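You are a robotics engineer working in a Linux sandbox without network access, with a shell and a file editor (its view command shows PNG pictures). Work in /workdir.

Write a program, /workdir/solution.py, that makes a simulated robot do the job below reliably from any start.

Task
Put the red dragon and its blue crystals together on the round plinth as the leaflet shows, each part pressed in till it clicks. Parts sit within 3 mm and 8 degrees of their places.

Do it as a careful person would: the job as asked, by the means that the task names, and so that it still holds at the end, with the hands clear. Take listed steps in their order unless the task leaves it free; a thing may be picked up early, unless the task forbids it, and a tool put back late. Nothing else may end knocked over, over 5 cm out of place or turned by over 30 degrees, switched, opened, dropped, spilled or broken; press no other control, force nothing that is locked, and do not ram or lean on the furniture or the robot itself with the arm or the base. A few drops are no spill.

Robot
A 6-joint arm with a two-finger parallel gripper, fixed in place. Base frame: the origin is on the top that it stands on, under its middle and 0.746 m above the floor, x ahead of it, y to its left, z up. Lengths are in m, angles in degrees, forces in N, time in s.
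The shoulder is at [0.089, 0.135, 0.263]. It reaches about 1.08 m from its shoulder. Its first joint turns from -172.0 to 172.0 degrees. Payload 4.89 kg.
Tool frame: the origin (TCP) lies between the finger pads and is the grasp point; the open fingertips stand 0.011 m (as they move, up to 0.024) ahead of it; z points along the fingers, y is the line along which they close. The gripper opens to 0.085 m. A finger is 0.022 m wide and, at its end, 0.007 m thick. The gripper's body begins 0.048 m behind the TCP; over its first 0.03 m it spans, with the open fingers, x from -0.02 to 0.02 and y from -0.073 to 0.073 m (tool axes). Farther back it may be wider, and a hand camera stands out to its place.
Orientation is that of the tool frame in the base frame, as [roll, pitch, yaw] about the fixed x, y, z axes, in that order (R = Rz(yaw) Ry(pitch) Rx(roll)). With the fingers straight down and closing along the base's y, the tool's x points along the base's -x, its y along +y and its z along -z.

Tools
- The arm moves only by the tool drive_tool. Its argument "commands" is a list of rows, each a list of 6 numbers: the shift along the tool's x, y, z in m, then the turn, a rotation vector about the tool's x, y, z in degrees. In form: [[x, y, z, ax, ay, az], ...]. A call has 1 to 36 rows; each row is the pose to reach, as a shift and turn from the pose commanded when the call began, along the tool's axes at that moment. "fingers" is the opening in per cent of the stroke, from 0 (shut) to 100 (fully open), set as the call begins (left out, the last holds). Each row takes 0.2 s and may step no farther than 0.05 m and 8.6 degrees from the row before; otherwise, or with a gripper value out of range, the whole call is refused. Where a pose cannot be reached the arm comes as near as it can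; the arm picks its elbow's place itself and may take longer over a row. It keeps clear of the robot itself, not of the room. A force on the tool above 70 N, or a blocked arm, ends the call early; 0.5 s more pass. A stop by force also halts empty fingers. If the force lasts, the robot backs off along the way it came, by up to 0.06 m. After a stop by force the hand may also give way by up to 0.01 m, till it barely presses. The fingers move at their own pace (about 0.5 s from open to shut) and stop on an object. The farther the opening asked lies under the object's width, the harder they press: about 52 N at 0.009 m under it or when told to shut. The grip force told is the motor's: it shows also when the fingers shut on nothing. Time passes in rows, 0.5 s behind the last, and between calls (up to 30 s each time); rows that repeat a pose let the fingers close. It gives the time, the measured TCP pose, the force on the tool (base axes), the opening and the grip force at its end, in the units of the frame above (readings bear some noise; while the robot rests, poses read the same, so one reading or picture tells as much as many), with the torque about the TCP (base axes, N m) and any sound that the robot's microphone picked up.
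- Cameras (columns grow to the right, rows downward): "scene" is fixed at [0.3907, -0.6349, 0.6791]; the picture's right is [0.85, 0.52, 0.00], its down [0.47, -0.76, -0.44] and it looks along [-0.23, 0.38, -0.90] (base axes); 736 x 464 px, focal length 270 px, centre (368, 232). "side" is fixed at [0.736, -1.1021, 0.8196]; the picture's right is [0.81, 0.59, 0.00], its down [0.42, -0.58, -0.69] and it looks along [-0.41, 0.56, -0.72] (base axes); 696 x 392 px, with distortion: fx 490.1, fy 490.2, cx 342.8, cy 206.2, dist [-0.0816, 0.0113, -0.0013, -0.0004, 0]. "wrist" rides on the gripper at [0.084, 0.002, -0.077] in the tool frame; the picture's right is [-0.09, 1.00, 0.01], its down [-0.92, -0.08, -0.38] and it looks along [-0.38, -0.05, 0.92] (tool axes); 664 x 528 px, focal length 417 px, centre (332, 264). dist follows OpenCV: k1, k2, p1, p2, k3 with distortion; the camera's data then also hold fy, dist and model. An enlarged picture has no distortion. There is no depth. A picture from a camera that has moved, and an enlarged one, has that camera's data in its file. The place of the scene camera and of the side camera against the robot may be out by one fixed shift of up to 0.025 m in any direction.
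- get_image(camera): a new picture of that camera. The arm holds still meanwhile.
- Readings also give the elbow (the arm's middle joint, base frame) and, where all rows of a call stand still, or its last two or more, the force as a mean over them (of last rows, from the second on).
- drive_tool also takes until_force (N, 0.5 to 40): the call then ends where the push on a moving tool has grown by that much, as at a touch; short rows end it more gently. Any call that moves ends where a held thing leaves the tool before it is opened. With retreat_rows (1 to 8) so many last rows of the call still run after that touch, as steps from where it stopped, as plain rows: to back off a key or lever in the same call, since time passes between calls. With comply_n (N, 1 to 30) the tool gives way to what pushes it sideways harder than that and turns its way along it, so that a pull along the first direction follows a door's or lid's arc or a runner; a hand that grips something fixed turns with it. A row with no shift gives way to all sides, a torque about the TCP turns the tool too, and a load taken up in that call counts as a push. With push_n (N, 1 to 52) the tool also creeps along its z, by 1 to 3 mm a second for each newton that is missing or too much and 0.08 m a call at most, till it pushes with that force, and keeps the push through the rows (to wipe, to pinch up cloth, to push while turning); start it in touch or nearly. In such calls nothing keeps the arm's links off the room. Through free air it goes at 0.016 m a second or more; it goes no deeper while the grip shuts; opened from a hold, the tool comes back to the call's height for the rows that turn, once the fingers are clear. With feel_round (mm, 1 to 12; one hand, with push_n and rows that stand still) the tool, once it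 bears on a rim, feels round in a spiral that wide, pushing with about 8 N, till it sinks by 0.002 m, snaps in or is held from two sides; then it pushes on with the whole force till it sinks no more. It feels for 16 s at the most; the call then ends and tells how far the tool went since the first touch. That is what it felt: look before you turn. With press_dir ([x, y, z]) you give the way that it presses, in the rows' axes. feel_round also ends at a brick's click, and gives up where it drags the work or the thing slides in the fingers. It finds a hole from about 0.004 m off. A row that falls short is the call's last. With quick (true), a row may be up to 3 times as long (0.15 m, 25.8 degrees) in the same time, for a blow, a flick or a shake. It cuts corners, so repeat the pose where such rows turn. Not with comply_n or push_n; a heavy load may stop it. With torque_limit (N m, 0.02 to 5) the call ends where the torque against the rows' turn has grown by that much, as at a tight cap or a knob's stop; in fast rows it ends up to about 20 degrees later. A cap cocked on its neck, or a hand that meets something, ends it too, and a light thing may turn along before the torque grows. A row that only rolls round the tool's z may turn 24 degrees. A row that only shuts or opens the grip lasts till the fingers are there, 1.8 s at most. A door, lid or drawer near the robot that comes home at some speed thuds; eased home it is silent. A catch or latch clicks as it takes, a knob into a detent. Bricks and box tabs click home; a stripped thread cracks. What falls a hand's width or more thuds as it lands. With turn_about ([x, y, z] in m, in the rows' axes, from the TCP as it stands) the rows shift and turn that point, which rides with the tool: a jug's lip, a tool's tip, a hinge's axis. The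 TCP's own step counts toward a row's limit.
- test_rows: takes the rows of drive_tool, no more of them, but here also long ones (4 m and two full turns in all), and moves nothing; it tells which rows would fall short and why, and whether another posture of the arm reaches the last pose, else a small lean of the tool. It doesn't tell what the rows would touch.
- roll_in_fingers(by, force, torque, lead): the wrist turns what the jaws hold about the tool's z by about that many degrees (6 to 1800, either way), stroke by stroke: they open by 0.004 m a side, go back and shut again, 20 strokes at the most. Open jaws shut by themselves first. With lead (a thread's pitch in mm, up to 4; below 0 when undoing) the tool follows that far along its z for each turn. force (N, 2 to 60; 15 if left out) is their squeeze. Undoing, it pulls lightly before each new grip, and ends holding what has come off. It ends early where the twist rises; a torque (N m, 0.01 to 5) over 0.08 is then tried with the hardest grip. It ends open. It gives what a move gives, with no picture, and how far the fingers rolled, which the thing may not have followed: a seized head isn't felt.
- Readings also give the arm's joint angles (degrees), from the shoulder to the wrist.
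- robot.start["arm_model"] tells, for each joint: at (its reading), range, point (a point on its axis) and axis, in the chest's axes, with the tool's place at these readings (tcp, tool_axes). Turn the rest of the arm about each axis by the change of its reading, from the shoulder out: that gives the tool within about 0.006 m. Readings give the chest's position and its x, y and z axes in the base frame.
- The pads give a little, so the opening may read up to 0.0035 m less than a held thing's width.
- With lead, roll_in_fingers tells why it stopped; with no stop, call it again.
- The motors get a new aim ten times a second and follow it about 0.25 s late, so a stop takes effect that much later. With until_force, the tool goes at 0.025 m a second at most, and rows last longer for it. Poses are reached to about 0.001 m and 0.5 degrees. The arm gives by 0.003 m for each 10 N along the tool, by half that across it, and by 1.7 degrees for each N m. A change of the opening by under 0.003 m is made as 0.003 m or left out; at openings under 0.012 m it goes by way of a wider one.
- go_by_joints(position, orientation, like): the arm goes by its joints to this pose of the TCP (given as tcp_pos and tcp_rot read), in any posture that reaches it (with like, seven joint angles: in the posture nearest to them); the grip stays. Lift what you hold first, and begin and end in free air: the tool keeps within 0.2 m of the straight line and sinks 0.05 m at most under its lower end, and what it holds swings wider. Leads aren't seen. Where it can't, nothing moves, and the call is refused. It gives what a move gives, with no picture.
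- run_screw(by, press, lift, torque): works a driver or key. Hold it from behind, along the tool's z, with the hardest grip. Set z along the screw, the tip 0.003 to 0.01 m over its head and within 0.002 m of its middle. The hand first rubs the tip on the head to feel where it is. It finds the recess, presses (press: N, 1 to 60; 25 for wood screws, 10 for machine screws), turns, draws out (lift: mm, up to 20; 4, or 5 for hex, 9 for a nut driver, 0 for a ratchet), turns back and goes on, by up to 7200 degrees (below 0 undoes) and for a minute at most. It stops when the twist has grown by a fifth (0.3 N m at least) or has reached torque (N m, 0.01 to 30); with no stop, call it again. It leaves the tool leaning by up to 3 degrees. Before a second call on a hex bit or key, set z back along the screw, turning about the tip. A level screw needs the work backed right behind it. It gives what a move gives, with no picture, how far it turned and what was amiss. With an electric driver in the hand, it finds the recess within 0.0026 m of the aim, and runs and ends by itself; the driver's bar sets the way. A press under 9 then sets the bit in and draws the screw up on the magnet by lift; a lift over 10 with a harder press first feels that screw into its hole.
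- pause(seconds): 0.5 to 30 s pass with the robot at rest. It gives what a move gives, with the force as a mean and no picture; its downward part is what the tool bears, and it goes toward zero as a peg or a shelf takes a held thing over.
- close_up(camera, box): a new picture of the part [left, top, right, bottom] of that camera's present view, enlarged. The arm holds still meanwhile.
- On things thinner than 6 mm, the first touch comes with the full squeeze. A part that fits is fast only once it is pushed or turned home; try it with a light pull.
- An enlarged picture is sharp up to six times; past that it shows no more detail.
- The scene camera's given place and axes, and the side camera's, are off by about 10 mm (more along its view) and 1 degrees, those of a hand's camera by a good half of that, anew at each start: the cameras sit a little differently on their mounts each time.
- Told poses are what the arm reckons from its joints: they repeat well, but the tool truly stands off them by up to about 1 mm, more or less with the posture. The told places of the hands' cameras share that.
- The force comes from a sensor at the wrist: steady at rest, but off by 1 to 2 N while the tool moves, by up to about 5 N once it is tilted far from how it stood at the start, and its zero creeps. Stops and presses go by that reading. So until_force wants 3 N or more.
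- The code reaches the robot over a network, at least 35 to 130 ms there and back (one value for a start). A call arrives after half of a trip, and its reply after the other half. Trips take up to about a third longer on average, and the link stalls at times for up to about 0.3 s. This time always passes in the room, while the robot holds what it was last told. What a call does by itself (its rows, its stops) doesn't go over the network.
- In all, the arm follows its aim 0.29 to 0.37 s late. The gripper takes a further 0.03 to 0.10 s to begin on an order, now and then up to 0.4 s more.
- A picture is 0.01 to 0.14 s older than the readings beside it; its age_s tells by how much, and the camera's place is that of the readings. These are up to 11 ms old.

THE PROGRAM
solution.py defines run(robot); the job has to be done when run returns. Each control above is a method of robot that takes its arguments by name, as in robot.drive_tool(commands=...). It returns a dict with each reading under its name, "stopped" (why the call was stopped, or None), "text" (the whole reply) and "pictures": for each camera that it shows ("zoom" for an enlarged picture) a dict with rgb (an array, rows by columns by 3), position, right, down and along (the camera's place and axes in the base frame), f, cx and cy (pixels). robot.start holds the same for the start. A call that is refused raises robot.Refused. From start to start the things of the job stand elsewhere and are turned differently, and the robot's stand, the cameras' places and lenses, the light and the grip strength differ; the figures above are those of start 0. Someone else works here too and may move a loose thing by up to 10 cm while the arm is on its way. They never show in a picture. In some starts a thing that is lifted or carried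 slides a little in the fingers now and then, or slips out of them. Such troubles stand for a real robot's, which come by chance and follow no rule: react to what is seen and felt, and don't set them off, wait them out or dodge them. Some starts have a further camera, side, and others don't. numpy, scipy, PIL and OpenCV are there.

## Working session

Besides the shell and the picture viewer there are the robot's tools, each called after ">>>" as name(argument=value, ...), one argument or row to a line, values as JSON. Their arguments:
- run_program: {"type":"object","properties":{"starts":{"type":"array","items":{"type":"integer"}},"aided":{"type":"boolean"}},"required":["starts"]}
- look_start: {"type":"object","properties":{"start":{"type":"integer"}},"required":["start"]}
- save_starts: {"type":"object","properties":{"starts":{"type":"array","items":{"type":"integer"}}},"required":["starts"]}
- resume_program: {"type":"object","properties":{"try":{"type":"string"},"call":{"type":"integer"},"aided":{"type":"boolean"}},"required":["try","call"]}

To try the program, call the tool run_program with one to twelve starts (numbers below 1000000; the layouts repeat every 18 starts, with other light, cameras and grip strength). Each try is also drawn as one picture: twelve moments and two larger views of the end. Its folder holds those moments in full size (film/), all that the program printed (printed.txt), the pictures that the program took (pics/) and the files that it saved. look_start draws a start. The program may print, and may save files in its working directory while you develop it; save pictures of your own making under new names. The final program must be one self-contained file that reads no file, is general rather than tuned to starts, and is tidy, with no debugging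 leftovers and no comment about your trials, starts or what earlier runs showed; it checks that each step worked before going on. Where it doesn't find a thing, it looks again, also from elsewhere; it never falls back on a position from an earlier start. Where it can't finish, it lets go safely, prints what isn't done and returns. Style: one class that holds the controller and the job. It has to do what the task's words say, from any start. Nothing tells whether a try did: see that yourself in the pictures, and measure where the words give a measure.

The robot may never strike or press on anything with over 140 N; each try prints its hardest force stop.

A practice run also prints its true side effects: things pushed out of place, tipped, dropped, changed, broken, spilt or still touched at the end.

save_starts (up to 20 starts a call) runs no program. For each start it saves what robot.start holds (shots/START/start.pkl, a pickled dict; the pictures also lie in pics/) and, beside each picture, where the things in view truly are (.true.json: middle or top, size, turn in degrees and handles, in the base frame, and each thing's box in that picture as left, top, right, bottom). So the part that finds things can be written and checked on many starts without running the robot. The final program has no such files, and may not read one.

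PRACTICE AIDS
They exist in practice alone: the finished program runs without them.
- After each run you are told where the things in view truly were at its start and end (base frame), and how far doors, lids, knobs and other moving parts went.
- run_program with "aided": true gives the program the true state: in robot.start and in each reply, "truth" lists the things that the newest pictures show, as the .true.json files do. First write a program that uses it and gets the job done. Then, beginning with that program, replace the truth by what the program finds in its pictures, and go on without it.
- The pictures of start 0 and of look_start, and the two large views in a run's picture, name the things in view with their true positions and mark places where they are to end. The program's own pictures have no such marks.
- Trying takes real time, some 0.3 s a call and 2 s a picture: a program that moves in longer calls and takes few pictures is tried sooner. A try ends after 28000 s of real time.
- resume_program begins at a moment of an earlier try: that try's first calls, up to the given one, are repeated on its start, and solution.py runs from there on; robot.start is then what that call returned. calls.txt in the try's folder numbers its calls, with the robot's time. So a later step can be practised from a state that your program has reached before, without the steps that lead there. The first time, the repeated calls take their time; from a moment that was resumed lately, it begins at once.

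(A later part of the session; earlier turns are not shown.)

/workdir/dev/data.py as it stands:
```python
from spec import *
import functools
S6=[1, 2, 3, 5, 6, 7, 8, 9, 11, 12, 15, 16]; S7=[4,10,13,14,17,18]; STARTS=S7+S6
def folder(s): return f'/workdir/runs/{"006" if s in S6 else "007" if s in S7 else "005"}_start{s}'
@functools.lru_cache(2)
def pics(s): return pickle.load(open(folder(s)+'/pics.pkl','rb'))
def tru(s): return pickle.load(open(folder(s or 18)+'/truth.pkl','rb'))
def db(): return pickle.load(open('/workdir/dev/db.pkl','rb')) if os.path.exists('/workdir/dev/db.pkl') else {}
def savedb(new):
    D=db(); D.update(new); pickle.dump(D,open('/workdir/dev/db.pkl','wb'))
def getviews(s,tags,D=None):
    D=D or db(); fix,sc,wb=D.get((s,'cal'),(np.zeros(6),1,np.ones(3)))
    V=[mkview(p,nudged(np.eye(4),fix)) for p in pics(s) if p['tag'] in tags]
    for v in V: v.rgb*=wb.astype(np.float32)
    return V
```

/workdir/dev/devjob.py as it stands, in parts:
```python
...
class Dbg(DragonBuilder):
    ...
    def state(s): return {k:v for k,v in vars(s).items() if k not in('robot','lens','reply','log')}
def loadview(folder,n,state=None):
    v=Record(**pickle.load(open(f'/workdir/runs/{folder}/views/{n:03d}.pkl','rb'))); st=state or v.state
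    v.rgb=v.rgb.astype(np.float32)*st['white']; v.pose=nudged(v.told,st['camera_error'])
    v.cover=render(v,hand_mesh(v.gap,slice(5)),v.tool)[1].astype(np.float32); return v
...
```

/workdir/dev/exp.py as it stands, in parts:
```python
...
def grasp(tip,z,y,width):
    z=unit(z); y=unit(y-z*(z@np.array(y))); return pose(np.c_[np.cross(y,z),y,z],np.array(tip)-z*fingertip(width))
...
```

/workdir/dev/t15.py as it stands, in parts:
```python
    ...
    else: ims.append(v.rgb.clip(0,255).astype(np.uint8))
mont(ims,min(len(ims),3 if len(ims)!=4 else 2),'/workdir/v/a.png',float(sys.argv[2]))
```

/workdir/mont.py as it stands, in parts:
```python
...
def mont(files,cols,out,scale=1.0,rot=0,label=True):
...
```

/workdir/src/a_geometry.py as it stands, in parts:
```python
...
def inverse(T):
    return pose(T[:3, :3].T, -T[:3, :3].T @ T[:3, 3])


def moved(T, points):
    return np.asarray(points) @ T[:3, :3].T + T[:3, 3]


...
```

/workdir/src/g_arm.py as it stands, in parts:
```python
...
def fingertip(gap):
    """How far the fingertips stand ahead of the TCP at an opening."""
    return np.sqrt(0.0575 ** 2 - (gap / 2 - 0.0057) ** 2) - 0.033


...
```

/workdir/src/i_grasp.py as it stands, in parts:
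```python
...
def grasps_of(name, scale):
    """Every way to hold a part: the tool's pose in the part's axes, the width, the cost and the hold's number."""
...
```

```bash
cd /workdir/dev && cat > t19.py <<'E'
from devjob import *
ims=[]
for a in sys.argv[2:]:
    f,n=a.split(':'); v=loadview(f.replace('_','_start'),int(n)); ims.append(v.rgb.clip(0,255).astype(np.uint8))
    h=v.state['held']
    if h:
        G=grasps_of(h.name,v.state['scale']); m=np.array(HOLDS[h.name][G.hold[h.grasp.number]][0])*v.state['scale']*MM
        p=moved(inverse(h.grip),m); print(a,h.name,'aside',round(p[0]/MM,1),'depth',round((fingertip(v.gap)-p[2])/MM,1),v.tool[:3,3])
mont(ims,min(len(ims),3 if len(ims)!=4 else 2),'/workdir/v/a.png',float(sys.argv[1]))
E
python3 t19.py 0.7 021_3:86 021_3:94 021_8:61 021_4:91 021_7:62 021_2:66
```

```text
021_3:86 tail aside 0.4 depth 4.6 [0.8957 0.0665 0.0499]
021_3:94 tail aside 6.1 depth 4.8 [0.9859 0.2554 0.0539]
021_8:61 body aside -0.1 depth 3.3 [ 0.2711 -0.9232  0.0712]
021_4:91 neck aside 8.1 depth 1.4 [ 0.1973 -0.298   0.0531]
021_7:62 tail aside -0.6 depth 4.8 [ 0.1491 -0.3812  0.0531]
021_2:66 tail aside 6.1 depth 3.3 [ 0.5432 -0.0467  0.0802]
```

View /workdir/v/a.png

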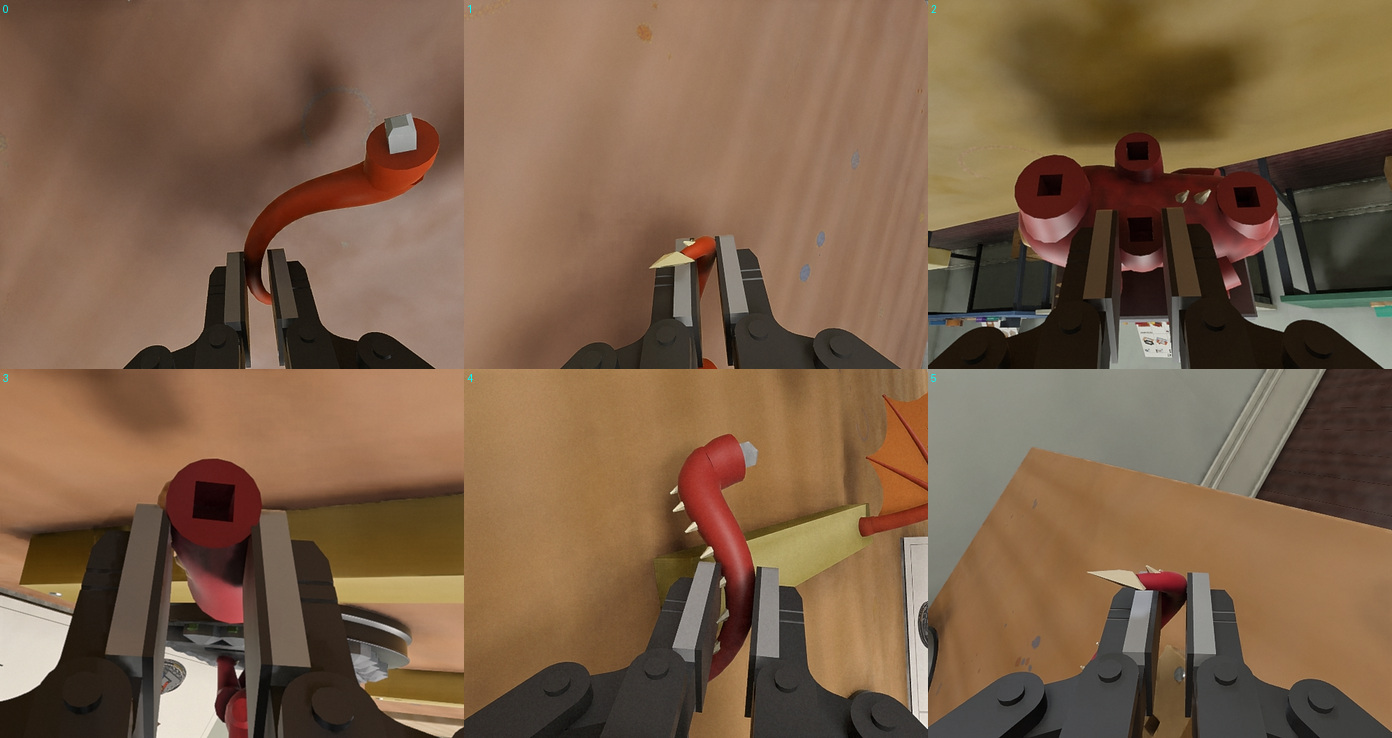

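```bash
cd /workdir && wc -l src/* && cat src/z_job.py
```

```text
   83 src/a_geometry.py
  128 src/b_shapes.py
  111 src/c_mesh.py
  115 src/d_edges.py
  118 src/e_search.py
   63 src/f_calibrate.py
   83 src/g_arm.py
  157 src/h_room.py
  132 src/i_grasp.py
  104 src/j_survey.py
  677 src/z_job.py
 1771 total
# ---------------------------------------------------------------- the controller and the job

SURE = 0.56
PRESS = 55


class Setback(Exception):
    """A step went wrong; a new look and a new try may mend it."""


class DragonBuilder:
    """Finds the kit with the hand camera, then mounts the parts in the leaflet's order."""

    def __init__(self, robot):
        self.robot = robot
        self.held, self.clicked = None, set()
        self.read(robot.start)
        self.lens = view_of(robot.start["pictures"]["wrist"])
        self.camera = inverse(self.tool) @ self.lens.told
        self.camera_error, self.white = np.zeros(6), np.ones(3, np.float32)
        self.scale, self.sizes, self.table = 1.0, {"stand": 1.0}, 0.0
        self.poses, self.last_seen, self.on_table = {"stand": np.eye(4)}, {}, []
        self.mounted = []
        self.failures = {name: [] for name in SEATS}

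    # ------------------------------------------------------------ moving

    def read(self, reply):
        self.tool = pose(Rotation.from_euler("xyz", reply["tcp_rot"], degrees=True).as_matrix(), reply["tcp_pos"])
        self.gap = round(float(np.clip(reply["finger_gap"], 0, OPEN)), 4)
        self.force = np.array(reply["wrist_force"])
        if self.held and any("heard" in line and "snap" in line for line in reply["text"].split("\n")):
            self.clicked.add(self.held.name)
        if self.held and self.gap < 1.2 * MM:
            name = self.held.name
            self.last_seen[name], self.held = np.r_[self.tool[:2, 3], self.table], None
            raise Setback(f"the {name} slipped out of the fingers")

    def drive(self, poses, gap=None, **options):
        """Drive through tool poses; tells whether the arm went all the way."""
        if gap is not None:
            options["fingers"] = float(np.clip(100 * gap / OPEN, 0, 100))
        for k in range(0, len(poses), 20):
            steps = [inverse(self.tool) @ T for T in poses[k:k + 20]]
            reply = self.robot.drive_tool(commands=[np.r_[T[:3, 3], turn_of(T)].tolist() for T in steps], **options)
            self.note(reply, options)  #DEV
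            self.read(reply)
            if reply["stopped"] or "out of reach" in reply["text"]:
                return False
        return True

    def glide(self, T, step=0.015, **options):
        return self.drive(straight(self.tool, T, step), **options)

    def set_fingers(self, gap):
        self.drive([self.tool] * 3, gap)

    def model(self, name):
        return model_of(name, self.sizes.get(name, self.scale))

    def racks(self):
        return [rack for rack in RACKS if rack in self.poses]

    def missing(self):
        return [name for name in SEATS if name not in self.poses and not (self.held and self.held.name == name)]

    def room(self, without=()):
        """All that the arm has to keep clear of.

        Unseen things may reach up to floor, and a held part is carried behind edge, over the table."""
        things = tuple((name, self.sizes.get(name, self.scale), tuple(T.ravel())) for name, T in self.poses.items()
                       if name not in without)
        room = Record(cloud=cloud_around(things), table=self.table - 0.3 * MM, floor=0.3, wall=shift([0, 9, 0]), edge=-9)
        if "leaflet" in self.poses:
            room.floor = 0.14 if set(WINGS) & set(self.missing()) else 0.06
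            room.wall = self.poses["leaflet"] @ shift([0, 0.12, 0])
        for rack in self.racks():
            room.wall[:3, :3] = self.poses[rack][:3, :3]
            room.edge = self.poses[rack][:3, 3] @ room.wall[:3, 1] - 0.24 if self.held else room.edge
        return room

    def load(self, *gaps):
        """Balls that fill the hand, as it is and at further openings, and what it holds."""
        balls = [hand_balls(gap) for gap in {round(gap, 3) for gap in (self.gap,) + gaps}]
        if self.held:
            points = moved(inverse(self.held.grip), thinned(self.model(self.held.name).skin, 7 * MM))
            balls.append(np.c_[points, np.full(len(points), 3 * MM)])
        return np.concatenate(balls)

    def travel(self, goal, gap=None):
        """Go to a pose, round everything known; tells whether there was a way."""
        sweeps = route(self.room(), self.tool, goal, self.load(gap or self.gap))
        if sweeps is None:
            self.log("no route", joints_at(self.tool).round(), joints_at(goal).round())  #DEV
            return False
        for T in sweeps:
            if not self.drive(T[:0:-3][::-1], gap):
                self.glide(T[max(0, length((T - self.tool).reshape(-1, 16)).argmin() - 3)])
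                raise Setback("the arm was stopped on its way")
        return self.glide(goal)

    # ------------------------------------------------------------ looking

    def look(self, centre=None, radius=None):
        """A picture from the hand camera, enlarged around a place if one is given."""
        if centre is None:
            view = view_of(self.robot.get_image(camera="wrist")["pictures"]["wrist"])
        else:
            seen, size = moved(inverse(self.tool @ self.camera), centre), np.array(self.lens.rgb.shape[1::-1])
            half = size * np.clip(radius * self.lens.f / max(seen[2], 0.03) / size[1], 1 / 12, 1 / 2)
            middle = np.clip(to_pixels(self.lens, seen), half, size - half)
            box = np.round(np.r_[middle - half, middle + half]).astype(int).tolist()
            view = view_of(self.robot.close_up(camera="wrist", box=box)["pictures"]["zoom"])
        view.tool, view.gap = view.told @ inverse(self.camera), self.gap
        self.keep(view)  #DEV
        view.rgb *= self.white
        view.pose = nudged(view.told, self.camera_error)
        return self.covered([view], self.poses)[0]

    def covered(self, views, sought=()):
        """Mark in views what the hand and the known things hide, but for the things sought."""
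        for view in views:
            things = {name: T for name, T in self.poses.items() if name != "stand"}
            if self.held:
                things[self.held.name] = view.tool @ inverse(self.held.grip)
            names = [name for name in things if name not in sought]
            mesh = joined([hand_mesh(view.gap, slice(5))] + [self.model(name).mesh for name in names],
                          [view.tool] + [things[name] for name in names])
            view.cover = cv2.dilate(render(view, mesh, np.eye(4))[1].astype(np.float32), np.ones((3, 3)))
        return views

    def aimed_at(self, centre, roll, lean, distance, aside=(0, 0)):
        """The tool pose from which the camera has a place in view, in its middle or aside of that."""
        yaw = heading(centre - SHOULDER) + 166 - roll
        T = turn(UP * yaw) @ turn([lean[1], lean[0], 0]) @ turn([180, 0, 0])
        return shift(centre - moved(T @ self.camera, distance * np.r_[aside, 1])) @ T

    def roomy(self, T):
        room = self.room()
        return T[(clearance(room, T, self.load(OPEN), 0.03, room.floor) > 0.02) & (joint_room(joints_at(T)) > 4)]

    def look_round(self, centre, radius, distance=0.24, sought=()):
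        """Visit poses that show a place from ever new sides, with nothing in between."""
        T = np.array([self.aimed_at(centre, roll, (forward, sideways), far) for roll in range(-160, 161, 20)
                      for forward in (-25, 0, 20) for sideways in (-20, 0, 20) for far in (distance, distance + 0.1)])
        T = self.roomy(T)
        sights, tree = (T @ self.camera)[:, :3, 3] - centre, self.room(sought).cloud.tree
        lines = centre + unit(sights)[:, None, None] * np.arange(0.01, 0.2, 0.006)[:, None, None] \
            + directions(12) * radius * 0.5
        hidden = (tree.query(lines, distance_upper_bound=4 * MM)[0] < 1).any(1).mean(1)
        costs = 6 * hidden + 10 * length(sights) + (angle(sights, UP) / 45) ** 2
        while np.isfinite(costs).any():
            best = np.argmin(costs + length(joints_at(T) - joints_at(self.tool)) / 150)
            costs[best] = np.inf
            if self.travel(T[best]):
                costs += np.maximum(55 - angle(sights, sights[best]), 0) / 8
                yield

    def views_of(self, centre, radius, count, sought=()):
        return [self.look(centre, radius) for _ in islice(self.look_round(centre, radius, sought=sought), count)]

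    def look_from_high(self, centre, roll):
        """A wide picture from above everything on the table, or None where the arm can't get."""
        T = level([centre[0], centre[1], 0.36], heading(centre - SHOULDER) + 166 - roll) @ turn([180, 0, 0])
        return self.look() if joint_room(joints_at(T)) > 0 and self.travel(T, OPEN) else None

    # ------------------------------------------------------------ finding the kit

    def get_over_plinth(self):
        """Rise, and go over the plinth with the help of the fixed cameras; returns its rough place."""
        spots = [spot_plinth(view_of(picture), np.array([0.35, 0, 0.015]), 0.95)
                 for picture in self.robot.start["pictures"].values()]
        places = [spot.place for spot in sorted(spots, key=lambda spot: -spot.score) if spot.score > 0.12]
        places += [moved(turn(UP * yaw, SHOULDER), [0.62, 0, 0.015]) for yaw in (0, -35, 35, -70, 70)]
        for goal in (np.r_[self.tool[:2, 3], 0.36], np.r_[places[0][:2], 0.36]):
            poses = straight(self.tool, pose(self.tool[:3, :3], goal), 0.03)
            self.drive(list(takewhile(lambda T: joint_room(joints_at(T)) > -3, poses)))
        for place in places:
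            view = self.look_from_high(place, 45 * np.sign(joints_at(self.tool)[5]))
            if view:
                spot = spot_plinth(view, place, 0.5)
                self.log("plinth spot", place, spot.place, spot.score)  #DEV
                if spot.score > 0.1:
                    yield spot.place

    def survey(self):
        """Find the leaflet and the plinth, calibrate the hand camera on the plinth, and find every part."""
        for centre in self.get_over_plinth():
            self.poses = {"stand": np.eye(4)}
            way = np.sign(joints_at(self.tool)[5])
            wide = list(filter(None, (self.look_from_high(centre, way * roll) for roll in (135, 45, -45, -135))))
            if len(wide) < 2:
                continue
            self.balance(wide, wide, centre)
            if self.find_leaflet(wide, centre * [1, 1, 0], 5) and self.calibrate(centre, wide):
                self.find_leaflet(self.covered(wide, ["leaflet"]), self.poses["plinth"][:3, 3], 0.5)
                return self.find_missing(wide)
        raise Setback("the plinth and the leaflet weren't found")

    def balance(self, views, others, centre):
        """Make the stone of the plinth grey, in the other views and from now on."""
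        stone = centre + directions(300)[None] * [0.045, 0.045, 0]
        colour = np.median(np.concatenate([sample(view.rgb, project(view, stone))[0] for view in views]), 0) + 1
        self.white = self.white * colour.mean() / colour
        for view in others:
            view.rgb *= colour.mean() / colour

    def find_leaflet(self, views, plinth, doubt):
        for view in views:
            view.doubt = doubt
        fit = fit_leaflet(views, mesh_of(SOLIDS["leaflet"]), plinth)
        self.log("leaflet", fit.share, fit.pose[:3, 3], fit.size)  #DEV
        if fit.share > 0.4:
            self.poses["leaflet"], self.sizes["leaflet"] = fit.pose, fit.size
        return fit.share > 0.4

    def calibrate(self, centre, wide):
        """Look at the plinth from many sides: that gives the camera's true seat, the plinth and the kit's size."""
        shots = ((-140, 0, 0.3, (0, 0)), (-100, 0, 0.3, (0.42, 0)), (-60, 25, 0.3, (0, -0.3)),
                 (-20, -10, 0.3, (-0.42, 0)), (20, 15, 0.33, (0, 0)), (60, -20, 0.28, (0.42, -0.2)),
                 (100, 5, 0.3, (-0.42, -0.2)), (140, -10, 0.27, (0, 0)))
        for _ in range(2):
            views = []
            for roll, lean, distance, aside in shots[::-1 if joints_at(self.tool)[5] > 0 else 1]:
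                T = self.roomy(np.array([self.aimed_at(centre, roll, (lean + (12 - lean) * k, 0), distance + 0.1 * k,
                                                       np.multiply(aside, 1 - k * k)) for k in np.linspace(0, 1, 9)]))
                if len(T) and self.travel(T[0]):
                    views.append(self.look(centre, 0.115))
            if len(views) < 4:
                return False
            self.camera_error, points = camera_error(views, centre)
            for view in views + wide:
                view.pose = nudged(view.told, self.camera_error)
            top = np.median(np.r_[points[length(points - centre) < 0.06, 2], 0.022])
            fit = fit_plinth(views[3:] + views[:3], mesh_of(SOLIDS["plinth"]), np.r_[centre[:2], top - 0.0255],
                             (0.93, 1.0), 4)
            self.log("plinth", len(views), fit.share, fit.pose[:3, 3], fit.size, top, self.camera_error)  #DEV
            if fit.share > 0.62:
                self.poses["plinth"], self.scale, self.table = fit.pose, fit.size, fit.pose[2, 3]
                self.balance(views, wide, centre)
                return True
            centre = spot_plinth(self.look(), centre, 0.3).place
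        return False

    def find_missing(self, views, near=None):
        """Look at every coloured lump that isn't accounted for, in ever more of the table, till no part is missing."""
        middle = moved(self.poses["leaflet"], [0, -0.33, 0])
        places = [middle + self.poses["leaflet"][:3, 0] * x for x in (-0.25, 0.25, 0, -0.5, 0.5)]
        if near is not None:
            places = [near] + sorted(places, key=lambda place: length(place - near))
        for place in [None] * bool(views) + places:
            if place is not None:
                views = views[-6:] + self.wide_views(place, 2)
            tried = []
            for blue in (False, True):
                while names := [name for name in self.missing() if (name == "crystal") == blue]:
                    lumps = [lump for lump in blobs(self.covered(views), middle, 0.7, blue)
                             if all(length(lump.centre - other) > 0.02 for other in tried)]
                    if not lumps or len(tried) > 9:
                        break
                    tried.append(lumps[0].centre)
                    self.identify(lumps[0], names, views)
            if not self.missing():
                return

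    def wide_views(self, place, count):
        views = []
        for _ in islice(self.look_round(place, 0.05, 0.38, self.poses.keys() - {"stand", "leaflet"}), count):
            views.append(self.look())
        return views

    def identify(self, lump, names, wide):
        """Find out from close by which part a lump is and how it lies."""
< truncated lines 287-413 >
...es[:, :2].T + sides[:, 2]).max(1) < -0.4 * radius]
        free = cKDTree(thinned(room.cloud.tree.data * [1, 1, 0], 4 * MM)[:, :2]).query(spots[:, :2])[0] - radius
        for _ in range(5):
            if free.max() > 4 * MM:
                yield spots[free.argmax()]
                free[length(spots - spots[free.argmax()]) < 0.09] = 0

    def places_for(self, name, room):
        """Where a part can be put: its seat first, then free rack holes and free spots on the table."""
        bulk, shape, places = bulk_of(name, self.scale), shape_of(name, self.scale), []
        pegged = bulk[:, 2].min() < -MM

        def add(T, on, fee):
            depth = 0 if on == "table" else (10.5 if pegged else 6.8) * self.scale * MM
            places.append(Record(pose=T, on=on, depth=depth, fee=fee, left=fee + 5, goal=on == "plinth"))

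        for yaw in range(0, 360, 90 if name == "crystal" else 360):
            add(self.seat_of(name) @ turn(UP * yaw), "plinth", 8 if name == "head" else 0)
        for rack in self.racks() if pegged else ():
            for y, yaw in product(RACK_HOLES[rack], range(0, 360, 90)):
                T = self.poses[rack] @ level(np.array([0, y, RACK_TOP]) * self.scale * MM, yaw)
                if room.cloud.tree.query(moved(T, bulk[bulk[:, 2] > 8 * MM]), distance_upper_bound=6 * MM)[0].min() > 1:
                    add(T, rack, 1)
        for spot, up, yaw in product(self.free_spots(room, shape.radius), RESTS[name], range(0, 360, 45)):
            tilt = pose(Rotation.align_vectors(UP, up)[0].as_matrix()) @ shift(-shape.middle)
            add(level(spot - UP * moved(tilt, bulk)[:, 2].min(), yaw) @ tilt, "table",
                0.5 if up[2] == 1 else 20 if name in WINGS else 2)
        return places

    def plan(self, name, without=(), away_from=()):
        """The grasps that can begin to bring a part home, or else away from some points, best first, and its places."""
        grasps, room = grasps_of(name, self.scale), self.room([name, *without])
        places = self.places_for(name, room)
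        doubts = np.zeros(len(grasps.cost))
        for k in self.failures[name]:
            alike = length((grasps.pose - grasps.pose[k])[:, :3, :3].reshape(-1, 9)) < 0.8
            doubts += (grasps.hold == grasps.hold[k]) * (0.7 + 1.5 * alike) + alike
        if away_from:
            places = [place for place in places if not place.goal]
            for place in places:
                middle = moved(place.pose, shape_of(name, self.scale).middle)
                place.goal = True
                place.fee += 100 * np.maximum(0.2 - length((middle - away_from)[:, :2]), 0).sum()
        total = plan_moves(room, grasps, self.poses[name], places, grasps.firm | bool(away_from), doubts)
        self.log("plan", name, total.min(), total.min() < np.inf and [places[k].on for k in plan_moves.chain], without, len(away_from))  #DEV
        return [Record(number=k, pose=grasps.pose[k], width=grasps.width[k], final=grasps.firm[k] or bool(away_from))
                for k in np.argsort(total)[:60] if total[k] < np.inf], places

    def next_move(self, name):
        """The part to move next, with its grasps and places: the one named, or a loose one that is in its way."""
        grasps, places = self.plan(name)
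        if grasps:
            return name, grasps, places
        points = [self.poses[name][:3, 3], self.seat_of(name)[:3, 3]]
        for other in sorted(self.loose(name), key=lambda other: length(self.poses[other][:3, 3] - points).min()):
            if self.plan(name, [other])[0]:
                grasps, places = self.plan(other, away_from=points)
                if grasps:
                    return other, grasps, places
        raise Setback(f"there is no way to take the {name} to its seat")

    # ------------------------------------------------------------ handling a part

    def reach_for(self, name, grasps):
        """Bring the open hand up to a part, for the best grasp that the arm gets to."""
        for grasp in grasps[:2] + grasps[2::8]:
            self.failures[name].append(grasp.number)
            if self.travel(self.poses[name] @ grasp.pose @ shift(-STAND_OFF * UP), grasp.width + PLAY):
                return grasp
        raise Setback(f"the hand doesn't get to the {name}")

    def pick(self, name, grasps):
        """Take a last look at a part from close by, close in on it and grip it."""
        shape, T, grasp = shape_of(name, self.scale), self.poses[name], self.reach_for(name, grasps)
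        self.log("grasp", grasps_of(name, self.scale).hold[grasp.number], "z", grasp.pose[:3, 2].round(2), "tilt", angle(self.tool[:3, 2], -UP).round())  #DEV
        view = self.look(moved(T, shape.middle), shape.radius + 0.005)
        fit = refine(self.covered([view], [name]), shape, T, doubt=(0.7, 0.7, 0.5, 0.7, 0.7, 0.7))
        self.log("pregrasp", fit.share, ((fit.pose - T)[:3, 3] / MM).round(1))  #DEV
        if fit.share < 0.42:
            raise Setback(f"the {name} isn't where it was")
        T = fit.pose @ grasp.pose
        if self.glide(T, 0.004, until_force=6) or apart(self.tool, T)[0] < 2.5 * MM:
            self.set_fingers(0)
            self.log("gripped", self.gap / MM, grasp.width / MM, self.force)  #DEV
            if self.gap > max(1.5 * MM, 0.75 * grasp.width - 4 * MM):
                self.held = Record(name=name, grip=inverse(fit.pose) @ self.tool, grasp=grasp)
                del self.poses[name]
                return
            self.set_fingers(grasp.width + PLAY)
        self.glide(T @ shift(-STAND_OFF * UP))
        raise Setback(f"the fingers didn't get hold of the {name}")

    def held_pose(self):
        return self.tool @ inverse(self.held.grip)

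    def check_held(self):
        """See how the part sits in the fingers; returns the view."""
        name, T = self.held.name, self.held_pose()
        shape = shape_of(name, self.scale)
        views = self.covered([self.look(moved(T, shape.middle), shape.radius + 0.012)], [name])
        fit = refine(views, shape, T, doubt=(1.5, 1.5, 1.5, 4, 4, 4))
        if fit.share < 0.68:
            turns = Rotation.from_matrix(T[:3, :3]) * Rotation.from_rotvec(
                np.random.default_rng(5).normal(size=(300, 3)) * 0.25)
            fit = best_of([fit, refine(views, shape, T, (8, 6, 4, 3, 2, 1.2, 0.8, 0.5), (3, 3, 3, 10, 10, 10)),
                           search(views, shape, moved(T, shape.heart), 0.002, turns=turns, count=4)])
        E = inverse(T) @ fit.pose  #DEV
        self.log("in hand", fit.share, (E[:3, 3] / MM).round(1), turn_of(E).round(1), "sd", fit.doubt.round(1), "gap", self.gap / MM)  #DEV
        if fit.share > 0.45:
            self.held.grip = inverse(fit.pose) @ self.tool
        return views[0]

    def lift(self):
        """Raise the held part a little, the way that is most clear."""
        ways = np.r_[[UP], directions(60)[:14]]
        room, load = self.room(), self.load()
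        clear = sum(clearance(room, np.array([shift(way * far) @ self.tool for way in ways]), load, 6 * MM)
                    for far in (0.008, 0.016, 0.025))
        upright = self.held_pose()[2, 2] > 0.98
        self.glide(shift(0.025 * ways[0 if upright else np.argmax(clear + 0.01 * ways[:, 2])]) @ self.tool, 0.005)

    def carry(self, places):
        """Take the held part to just over the best place that it can be put in with this grip."""
        room, held = self.room(), self.held
        best_fee = min(place.fee for place in places if place.goal)
        costs = np.array([place.fee - best_fee if place.goal and held.grasp.final else place.left for place in places])
        costs = costs.clip(0, 60) + [hold_costs(room, shift(UP * MM) @ place.pose, held.grip[None],
                                                np.array([held.grasp.width]), True)[0] for place in places]
        for k in np.argsort(costs)[:8]:
            if costs[k] < np.inf and self.travel(shift(UP * (places[k].depth + 0.012)) @ places[k].pose @ held.grip):
                self.log("carried to", places[k].on, costs[k], "up", places[k].pose[2, :3].round(2), "tilt", angle(self.tool[:3, 2], -UP).round())  #DEV
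                return places[k]
        raise Setback(f"there is no place for the {held.name} in this grip")

    def aim(self, place, view):
        """Correct a place by what the view from just over it shows."""
        T, mouth = self.poses[place.on], place.pose[:3, 3]
        if place.on == "plinth":
            names, shape = ["plinth"] + self.mounted, self.dragon(mouth)
        else:
            names, shape = [place.on], Record(mesh=self.model(place.on).mesh, middle=moved(inverse(T), mouth))
        fit = refine(self.covered([view], names), shape, T, doubt=(0.8, 0.8, 0.4, 0.05, 0.05, 0.3))
        self.log("aim", fit.share, ((moved(fit.pose, shape.middle) - mouth) / MM).round(1), turn_of(inverse(T) @ fit.pose)[2])  #DEV
        if fit.share > 0.4:
            place.pose = fit.pose @ inverse(T) @ place.pose
        elif place.on == "plinth" and fit.share:
            self.find_plinth_again()
            return np.less(apart(T, self.poses["plinth"]), (2 * MM, 1)).all()
        return True

    def press(self, place, force, rest):
        """Press the held part down, giving way sideways, till it clicks or bears the force; then ease off."""
        borne = 0
        for _ in range(30):
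            push = self.force - rest
            self.log("   press", (moved(inverse(place.pose), self.held_pose()[:3, 3]) / MM).round(1), push)  #DEV
            borne += push[2] > 0.85 * force
            if borne > 1 or self.held.name in self.clicked or self.height_over(place) < -4 * MM:
                break
            step = np.r_[np.clip(push[:2] / 8, -0.7, 0.7), np.clip((push[2] - force) / 4, -2, 1)]
            self.drive([shift(step * MM) @ self.tool])
        for _ in range(6):
            push = self.force - rest
            if length(push) < 3.5:
                break
            self.drive([shift(np.clip(push / [8, 8, 4], -6, 6) * MM) @ self.tool])

    def height_over(self, place):
        return self.held_pose()[2, 3] - place.pose[2, 3]

    def lower(self, place):
        """Set the held part down or into its hole, feeling round if it lands on the rim; tells whether it is there."""
        T, home = place.pose @ self.held.grip, place.on == "plinth" and self.held.grasp.final
        for rise in (6 * MM, 3 * MM):
            self.glide(shift(UP * (place.depth + rise)) @ T)
        rest = self.force
        self.glide(shift(-2 * MM * UP) @ T, 0.0015, until_force=3.5)
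        if place.depth and self.height_over(place) > place.depth - 4 * MM:
            self.log("feel from", self.height_over(place) / MM)  #DEV
            self.drive([self.tool] * 10, push_n=14 if home else 9, feel_round=5, press_dir=(-self.tool[2, :3]).tolist())
        inside = not place.depth or self.height_over(place) < place.depth - 2.5 * MM
        self.log("lowered", (moved(inverse(place.pose), self.held_pose()[:3, 3]) / MM).round(1))  #DEV
        if inside:
            self.press(place, PRESS if home else 9 if place.depth else 3, rest)
        return inside

    def put(self, places):
        """Put the held part in the best of its places."""
        for _ in range(3):
            self.lift()
            self.check_held()
            place = self.carry(places)
            view = self.check_held()
            if place.on != "table" and not self.aim(place, view):
                places = self.places_for(self.held.name, self.room())
            elif self.lower(place):
                return
        raise Setback(f"the {self.held.name} didn't go into its hole")

    def release(self):
        name, T = self.held.name, self.held_pose()
        self.set_fingers(max(self.gap, self.held.grasp.width) + PLAY)
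        self.poses[name], self.held = T, None
        self.glide(self.tool @ shift(-STAND_OFF * UP), 0.008)

    def put_back(self, T):
        """Set the held part down where it lay or, if there is no way there, on what is below."""
        with suppress(Setback):
            self.lift()
            self.travel(shift(0.02 * UP) @ T @ self.held.grip)
        if self.held:
            self.glide(shift(-0.3 * UP) @ self.tool, 0.003, until_force=4)
            self.release()

    def transfer(self, name, grasps, places):
        """Take a part one step on its way; the hand ends empty."""
        start, seated = self.poses[name], self.in_seat(name, 8 * MM)
        self.pick(name, grasps)
        self.clicked.discard(name)
        try:
            if seated and self.held.grasp.final:
                self.press(places[0], PRESS, self.force)
            else:
                self.put(places)
                self.failures[name].pop()
            self.release()
        finally:
            if self.held:
                self.put_back(start)

    # ------------------------------------------------------------ the job

    def check_home(self, name):
        """Look whether a part that has clicked sits in its place, and note how the plinth stands after the push."""
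        views = self.locate(name)
        if not views:
            return False
        fit = refine(self.covered(views, ["plinth"] + self.mounted), self.dragon(self.seat_of(name)[:3, 3]),
                     self.poses["plinth"], doubt=(1.5, 1.5, 0.2, 0.02, 0.02, 1))
        self.log("plinth after", fit.share, ((fit.pose - self.poses["plinth"])[:3, 3] / MM).round(1))  #DEV
        if fit.share > 0.45:
            self.set_plinth(fit.pose)
        else:
            self.find_plinth_again()
        E = inverse(self.seat_of(name)) @ self.poses[name]  #DEV
        self.log("SEATED", name, (E[:3, 3] / MM).round(1), turn_of(E).round(1))  #DEV
        return self.in_seat(name, 2.5 * MM)

    def mount(self, name):
        trouble = None
        for _ in range(16):
            try:
                if name in self.poses:
                    self.check_around(self.poses[name][:3, 3], name)
                if not self.locate(name):
                    raise Setback(f"the {name} wasn't found")
                self.transfer(*self.next_move(name))
                if name in self.clicked and self.check_home(name):
                    self.mounted.append(name)
                    return self.set_plinth(self.poses["plinth"])
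            except Setback as setback:
                self.log("SETBACK", setback)  #DEV
                trouble = setback
        raise Setback(trouble or f"the {name} didn't click home")

    def run(self):
        try:
            self.survey()
            for name in SEATS:
                self.checkpoint(name)  #DEV
                self.mount(name)
            print("The dragon and its crystals are mounted; every part clicked home.")
        except (Setback, self.robot.Refused) as trouble:
            print(f"Stopped: {trouble}. Not mounted: {', '.join(name for name in SEATS if name not in self.mounted)}.")


def run(robot):
    DragonBuilder(robot).run()
```

```bash
cd /workdir && cat src/i_grasp.py
```

```text
# ---------------------------------------------------------------- grasps and regrasps

OPEN = 0.085
PLAY = 8 * MM
STAND_OFF = 0.035


def round_holds(a, b, width, cost, firm=False):
    """Holds from all sides on the middle of a round limb that runs from a to b."""
    along = unit(np.subtract(b, a))
    across = unit([1, 0, 0] - along * along[0])
    return [(np.add(a, b) / 2, moved(turn(along * k), across), width, cost, firm) for k in range(0, 180, 20)]


# Where a part can be held: middle, closing line, width (mm), cost, and whether the hold can press it home.
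PEG_HOLDS = [((0, 0, -5.5), axis, 7.5, 2, False) for axis in ((1, 0, 0), (0, 1, 0))]
HOLDS = {
    "crystal": [((0, 0, z), axis, 21, cost, True) for axis in ((1, 0, 0), (0, 1, 0)) for z, cost in ((10, 0), (15, 1))]
               + round_holds((0, 0, 37), (0, 0, 45), 10.5, 3) + [((0, 0, 25), (0, 0, 1), 50, 5, False)],
    "body": [((0, -2.1, 63), (1, 0, 0), 46.5, 0, True)] + [hold for x in BOTH for hold in (
        ((16 * x, -2.1, 67), (0, 1, 0), 16, 1, False), ((17 * x, -2.1, 35.7), (0, 0, 1), 71.4, 1, False),
        ((24 * x, 39, 4.7), (0, 0, 1), 9.5, 4, False))],
    "tail": round_holds((0, 0, 2), (0, 1, 12), 20.5, 0, True) + round_holds((0.5, 9, 20), (1, 21, 23.3), 16.4, 0.5)
            + round_holds((1, 21, 23.3), (3.5, 35.6, 23.1), 14.6, 0.5)
            + round_holds((3, 35.6, 23), (9, 49.1, 23.4), 12.6, 1)
            + round_holds((9.2, 49.7, 23), (21.4, 62.4, 29.2), 10.4, 1.5)
            + round_holds((22.5, 63, 29.5), (36, 67.5, 45), 8, 2.5) + PEG_HOLDS,
    "neck": [((0, -8.3, 38), (1, 0, 0), 19.5, 0, True), ((0, -8.3, 38), (0, 1, 0), 19.5, 0.5, True),
             ((0, -4, 21), (1, 0, 0), 21.3, 0.5, True), ((0, -4.6, 23), (0, 1, 0.3), 20.3, 1, True),
             ((0, -2, 18), (0, 0, 1), 56.7, 3, False)]
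            + round_holds((0, -3, 18), (0, -6, 28), 21, 4) + PEG_HOLDS,
    "head": [((0, -3.5, 14), (1, 0, 0), 25, 0, True), ((0, -18, 14), (0, 1, -0.1), 58.3, 2, False)]
            + round_holds((0, -22, 16), (0, -40, 14.2), 14, 2) + PEG_HOLDS
            + [hold for x in BOTH for hold in round_holds((8.5 * x, 8, 25), (10.4 * x, 16, 32.7), 5.2, 4)],
}
for wing, x in zip(WINGS, (-1, 1)):
    HOLDS[wing] = [((4.5 * x, 0.8, 39), (0, 1, 0), 12.3, 0, True), ((10 * x, 0, 62), (0, 1, 0), 12.3, 2, False),
                   ((0, 0, 4), (1, 0, 0), 16, 2, False)] + PEG_HOLDS

# Which way is up, in a part's axes, when it rests on a table.
RESTS = {
    "crystal": [(0, 0, 1), (1, 0, 0), (-1, 0, 0), (0, 1, 0), (0, -1, 0)],
    "body": [(0, 0, 1), (0.99, 0, -0.15), (-0.99, 0, -0.15)],
    "tail": [(0.96, -0.26, 0.1), (0.77, -0.1, -0.62)],
    "neck": [(0.99, -0.08, -0.09), (-0.99, -0.08, -0.09), (0, -0.96, -0.29)],
    "head": [(0.94, 0.19, 0.27), (-0.94, 0.19, 0.27), (0.97, 0.18, -0.15), (-0.97, 0.18, -0.15)],
    **{wing: [(0.08 * x, -1, -0.04), (-0.16 * x, 0.99, 0)] for wing, x in zip(WINGS, (-1, 1))},
}


@cache
def bulk_of(name, scale):
    """Points on a part, without its small trimmings."""
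    solids = [solid for solid in SOLIDS[name]
              if solid[1] != YELLOW and not (solid[1] == IVORY and len(solid[3]) == 2)]
    return surface(mesh_of(solids, scale), 1.5 * MM)


@cache
def grasps_of(name, scale):
    """Every way to hold a part: the tool's pose in the part's axes, the width, the cost and the hold's number."""
    cloud, found = cloud_of(bulk_of(name, scale), 1.5 * MM), []
    on_pad = [(depth, 0) for depth in (2, 4.5, 8, 13)] + [
        (depth, aside * side) for depth, aside in ((2, 8), (3, 4), (5, 6), (10, 7)) for side in BOTH]
    roll, depth, aside = np.array([(np.radians(roll), *place) for roll in range(0, 360, 15) for place in on_pad]).T
    for number, (middle, axis, width, cost, firm) in enumerate(HOLDS[name]):
        y, width = unit(axis), width * scale * MM
        down = unit(np.cross(y, np.cross(y, [1e-3, 0, 1])))
        z = np.outer(np.cos(roll), down) + np.outer(np.sin(roll), np.cross(y, down))
        T = np.tile(np.eye(4), (len(z), 1, 1))
        T[:, :3, :3] = np.stack([np.cross(y, z), y + 0 * z, z], -1)
        T[:, :3, 3] = (np.multiply(middle, scale) + T[:, :3, 0] * aside[:, None] + z * depth[:, None]) * MM
        T[:, :3, 3] -= z * fingertip(width)
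        keep = np.arange(len(T))
        for gap, back, least in ((width, 0, -1.6), (width + PLAY, 0.01, 1), (width + PLAY, 0.025, 1)):
            keep = keep[distance_to(cloud, carried(T[keep] @ shift(-back * UP), hand_balls(gap)), 2 * MM) > least * MM]
        cost = cost + 2 * np.exp(1 - np.minimum(depth, 11 - abs(aside)) / 2) + 0.04 * abs(aside) + 0.02 * abs(depth - 9)
        found += [(T[k] * [side, side, 1, 1], width, cost[k], firm, number) for k in keep for side in BOTH]
    return Record(**dict(zip(("pose", "width", "cost", "firm", "hold"), map(np.array, zip(*found)))))


def hold_costs(room, place, grips, widths, thorough):
    """How awkward it is to hold a part at a place in each way; only thorough costs regard what stands around."""
    T = place @ grips
    slack = joint_room(joints_at(T))
    cost = np.where(slack > 1, (angle(T[:, :3, 2], -UP) / 60) ** 3 + 2 * np.exp(-abs(slack) / 8), np.inf)
    cost[T[:, 2, 2] > 0.1] = np.inf
    for width in np.unique(widths):
        some = np.flatnonzero((widths == width) & (cost < np.inf))
        balls = hand_balls(width + PLAY) + [0, 0, fingertip(width) - fingertip(width + PLAY), 0]
        clear = (T[some, 2, :3] @ balls[:, :3].T - balls[:, 3]).min(1) + T[some, 2, 3] - room.table
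        for rise, back in ((0, 0), (0, STAND_OFF), (0.025, 0), (0, 0.015), (0.012, 0)) if thorough else ():
            free = clear > MM
            beside = shift(rise * UP) @ T[some[free]] @ shift(-back * UP)
            clear[free] = np.minimum(clear[free], clearance(room, beside, balls, 8 * MM))
        cost[some] += np.where(clear > MM, 2 * np.exp((1 - np.clip(clear / MM, 1, 8)) / 2), np.inf)
    return cost


def plan_moves(room, grasps, start, places, fit_to_end, doubts):
    """Find the cheapest chain of grasps and places that takes a part from its start to a place that is a goal.

    Returns each first grasp's total cost, and notes at each place the cost that is left from there."""
    first = hold_costs(room, start, grasps.pose, grasps.width, True) + grasps.cost + doubts
    goals, fees = np.flatnonzero([place.goal for place in places]), np.array([place.fee for place in places])
    if np.isinf(first).all() or not len(goals):
        return first + np.inf
    costs = np.array([hold_costs(room, place.pose, grasps.pose, grasps.width, False) for place in places], np.float32)
    checked = set()
    while True:
        ending = costs[goals] + fees[goals, None]
        holding, target = np.where(fit_to_end, ending.min(0), np.inf), goals[ending.argmin(0)]
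        done = np.ones(len(target), bool)
        for _ in range(5):
            taking = costs + (holding + grasps.cost + 3).astype(np.float32)
            left = taking.min(1) + fees
            putting = costs + left[:, None].astype(np.float32)
            better = putting.min(0) < holding
            holding, target = np.minimum(holding, putting.min(0)), np.where(better, putting.argmin(0), target)
            done &= ~better
        chain = [(first + holding).argmin()]
        while len(chain) < 6 and not done[chain[-1]]:
            chain.append(taking[target[chain[-1]]].argmin())
        unchecked = set(target[chain]) - checked
        if not unchecked or np.isinf(first + holding).all():
            plan_moves.chain, plan_moves.checked = target[chain], len(checked)  #DEV
            for place, cost in zip(places, left):
                place.left = cost
            return first + holding
        for k in unchecked:
            costs[k] = hold_costs(room, places[k].pose, grasps.pose, grasps.width, True)
        checked |= unchecked
```

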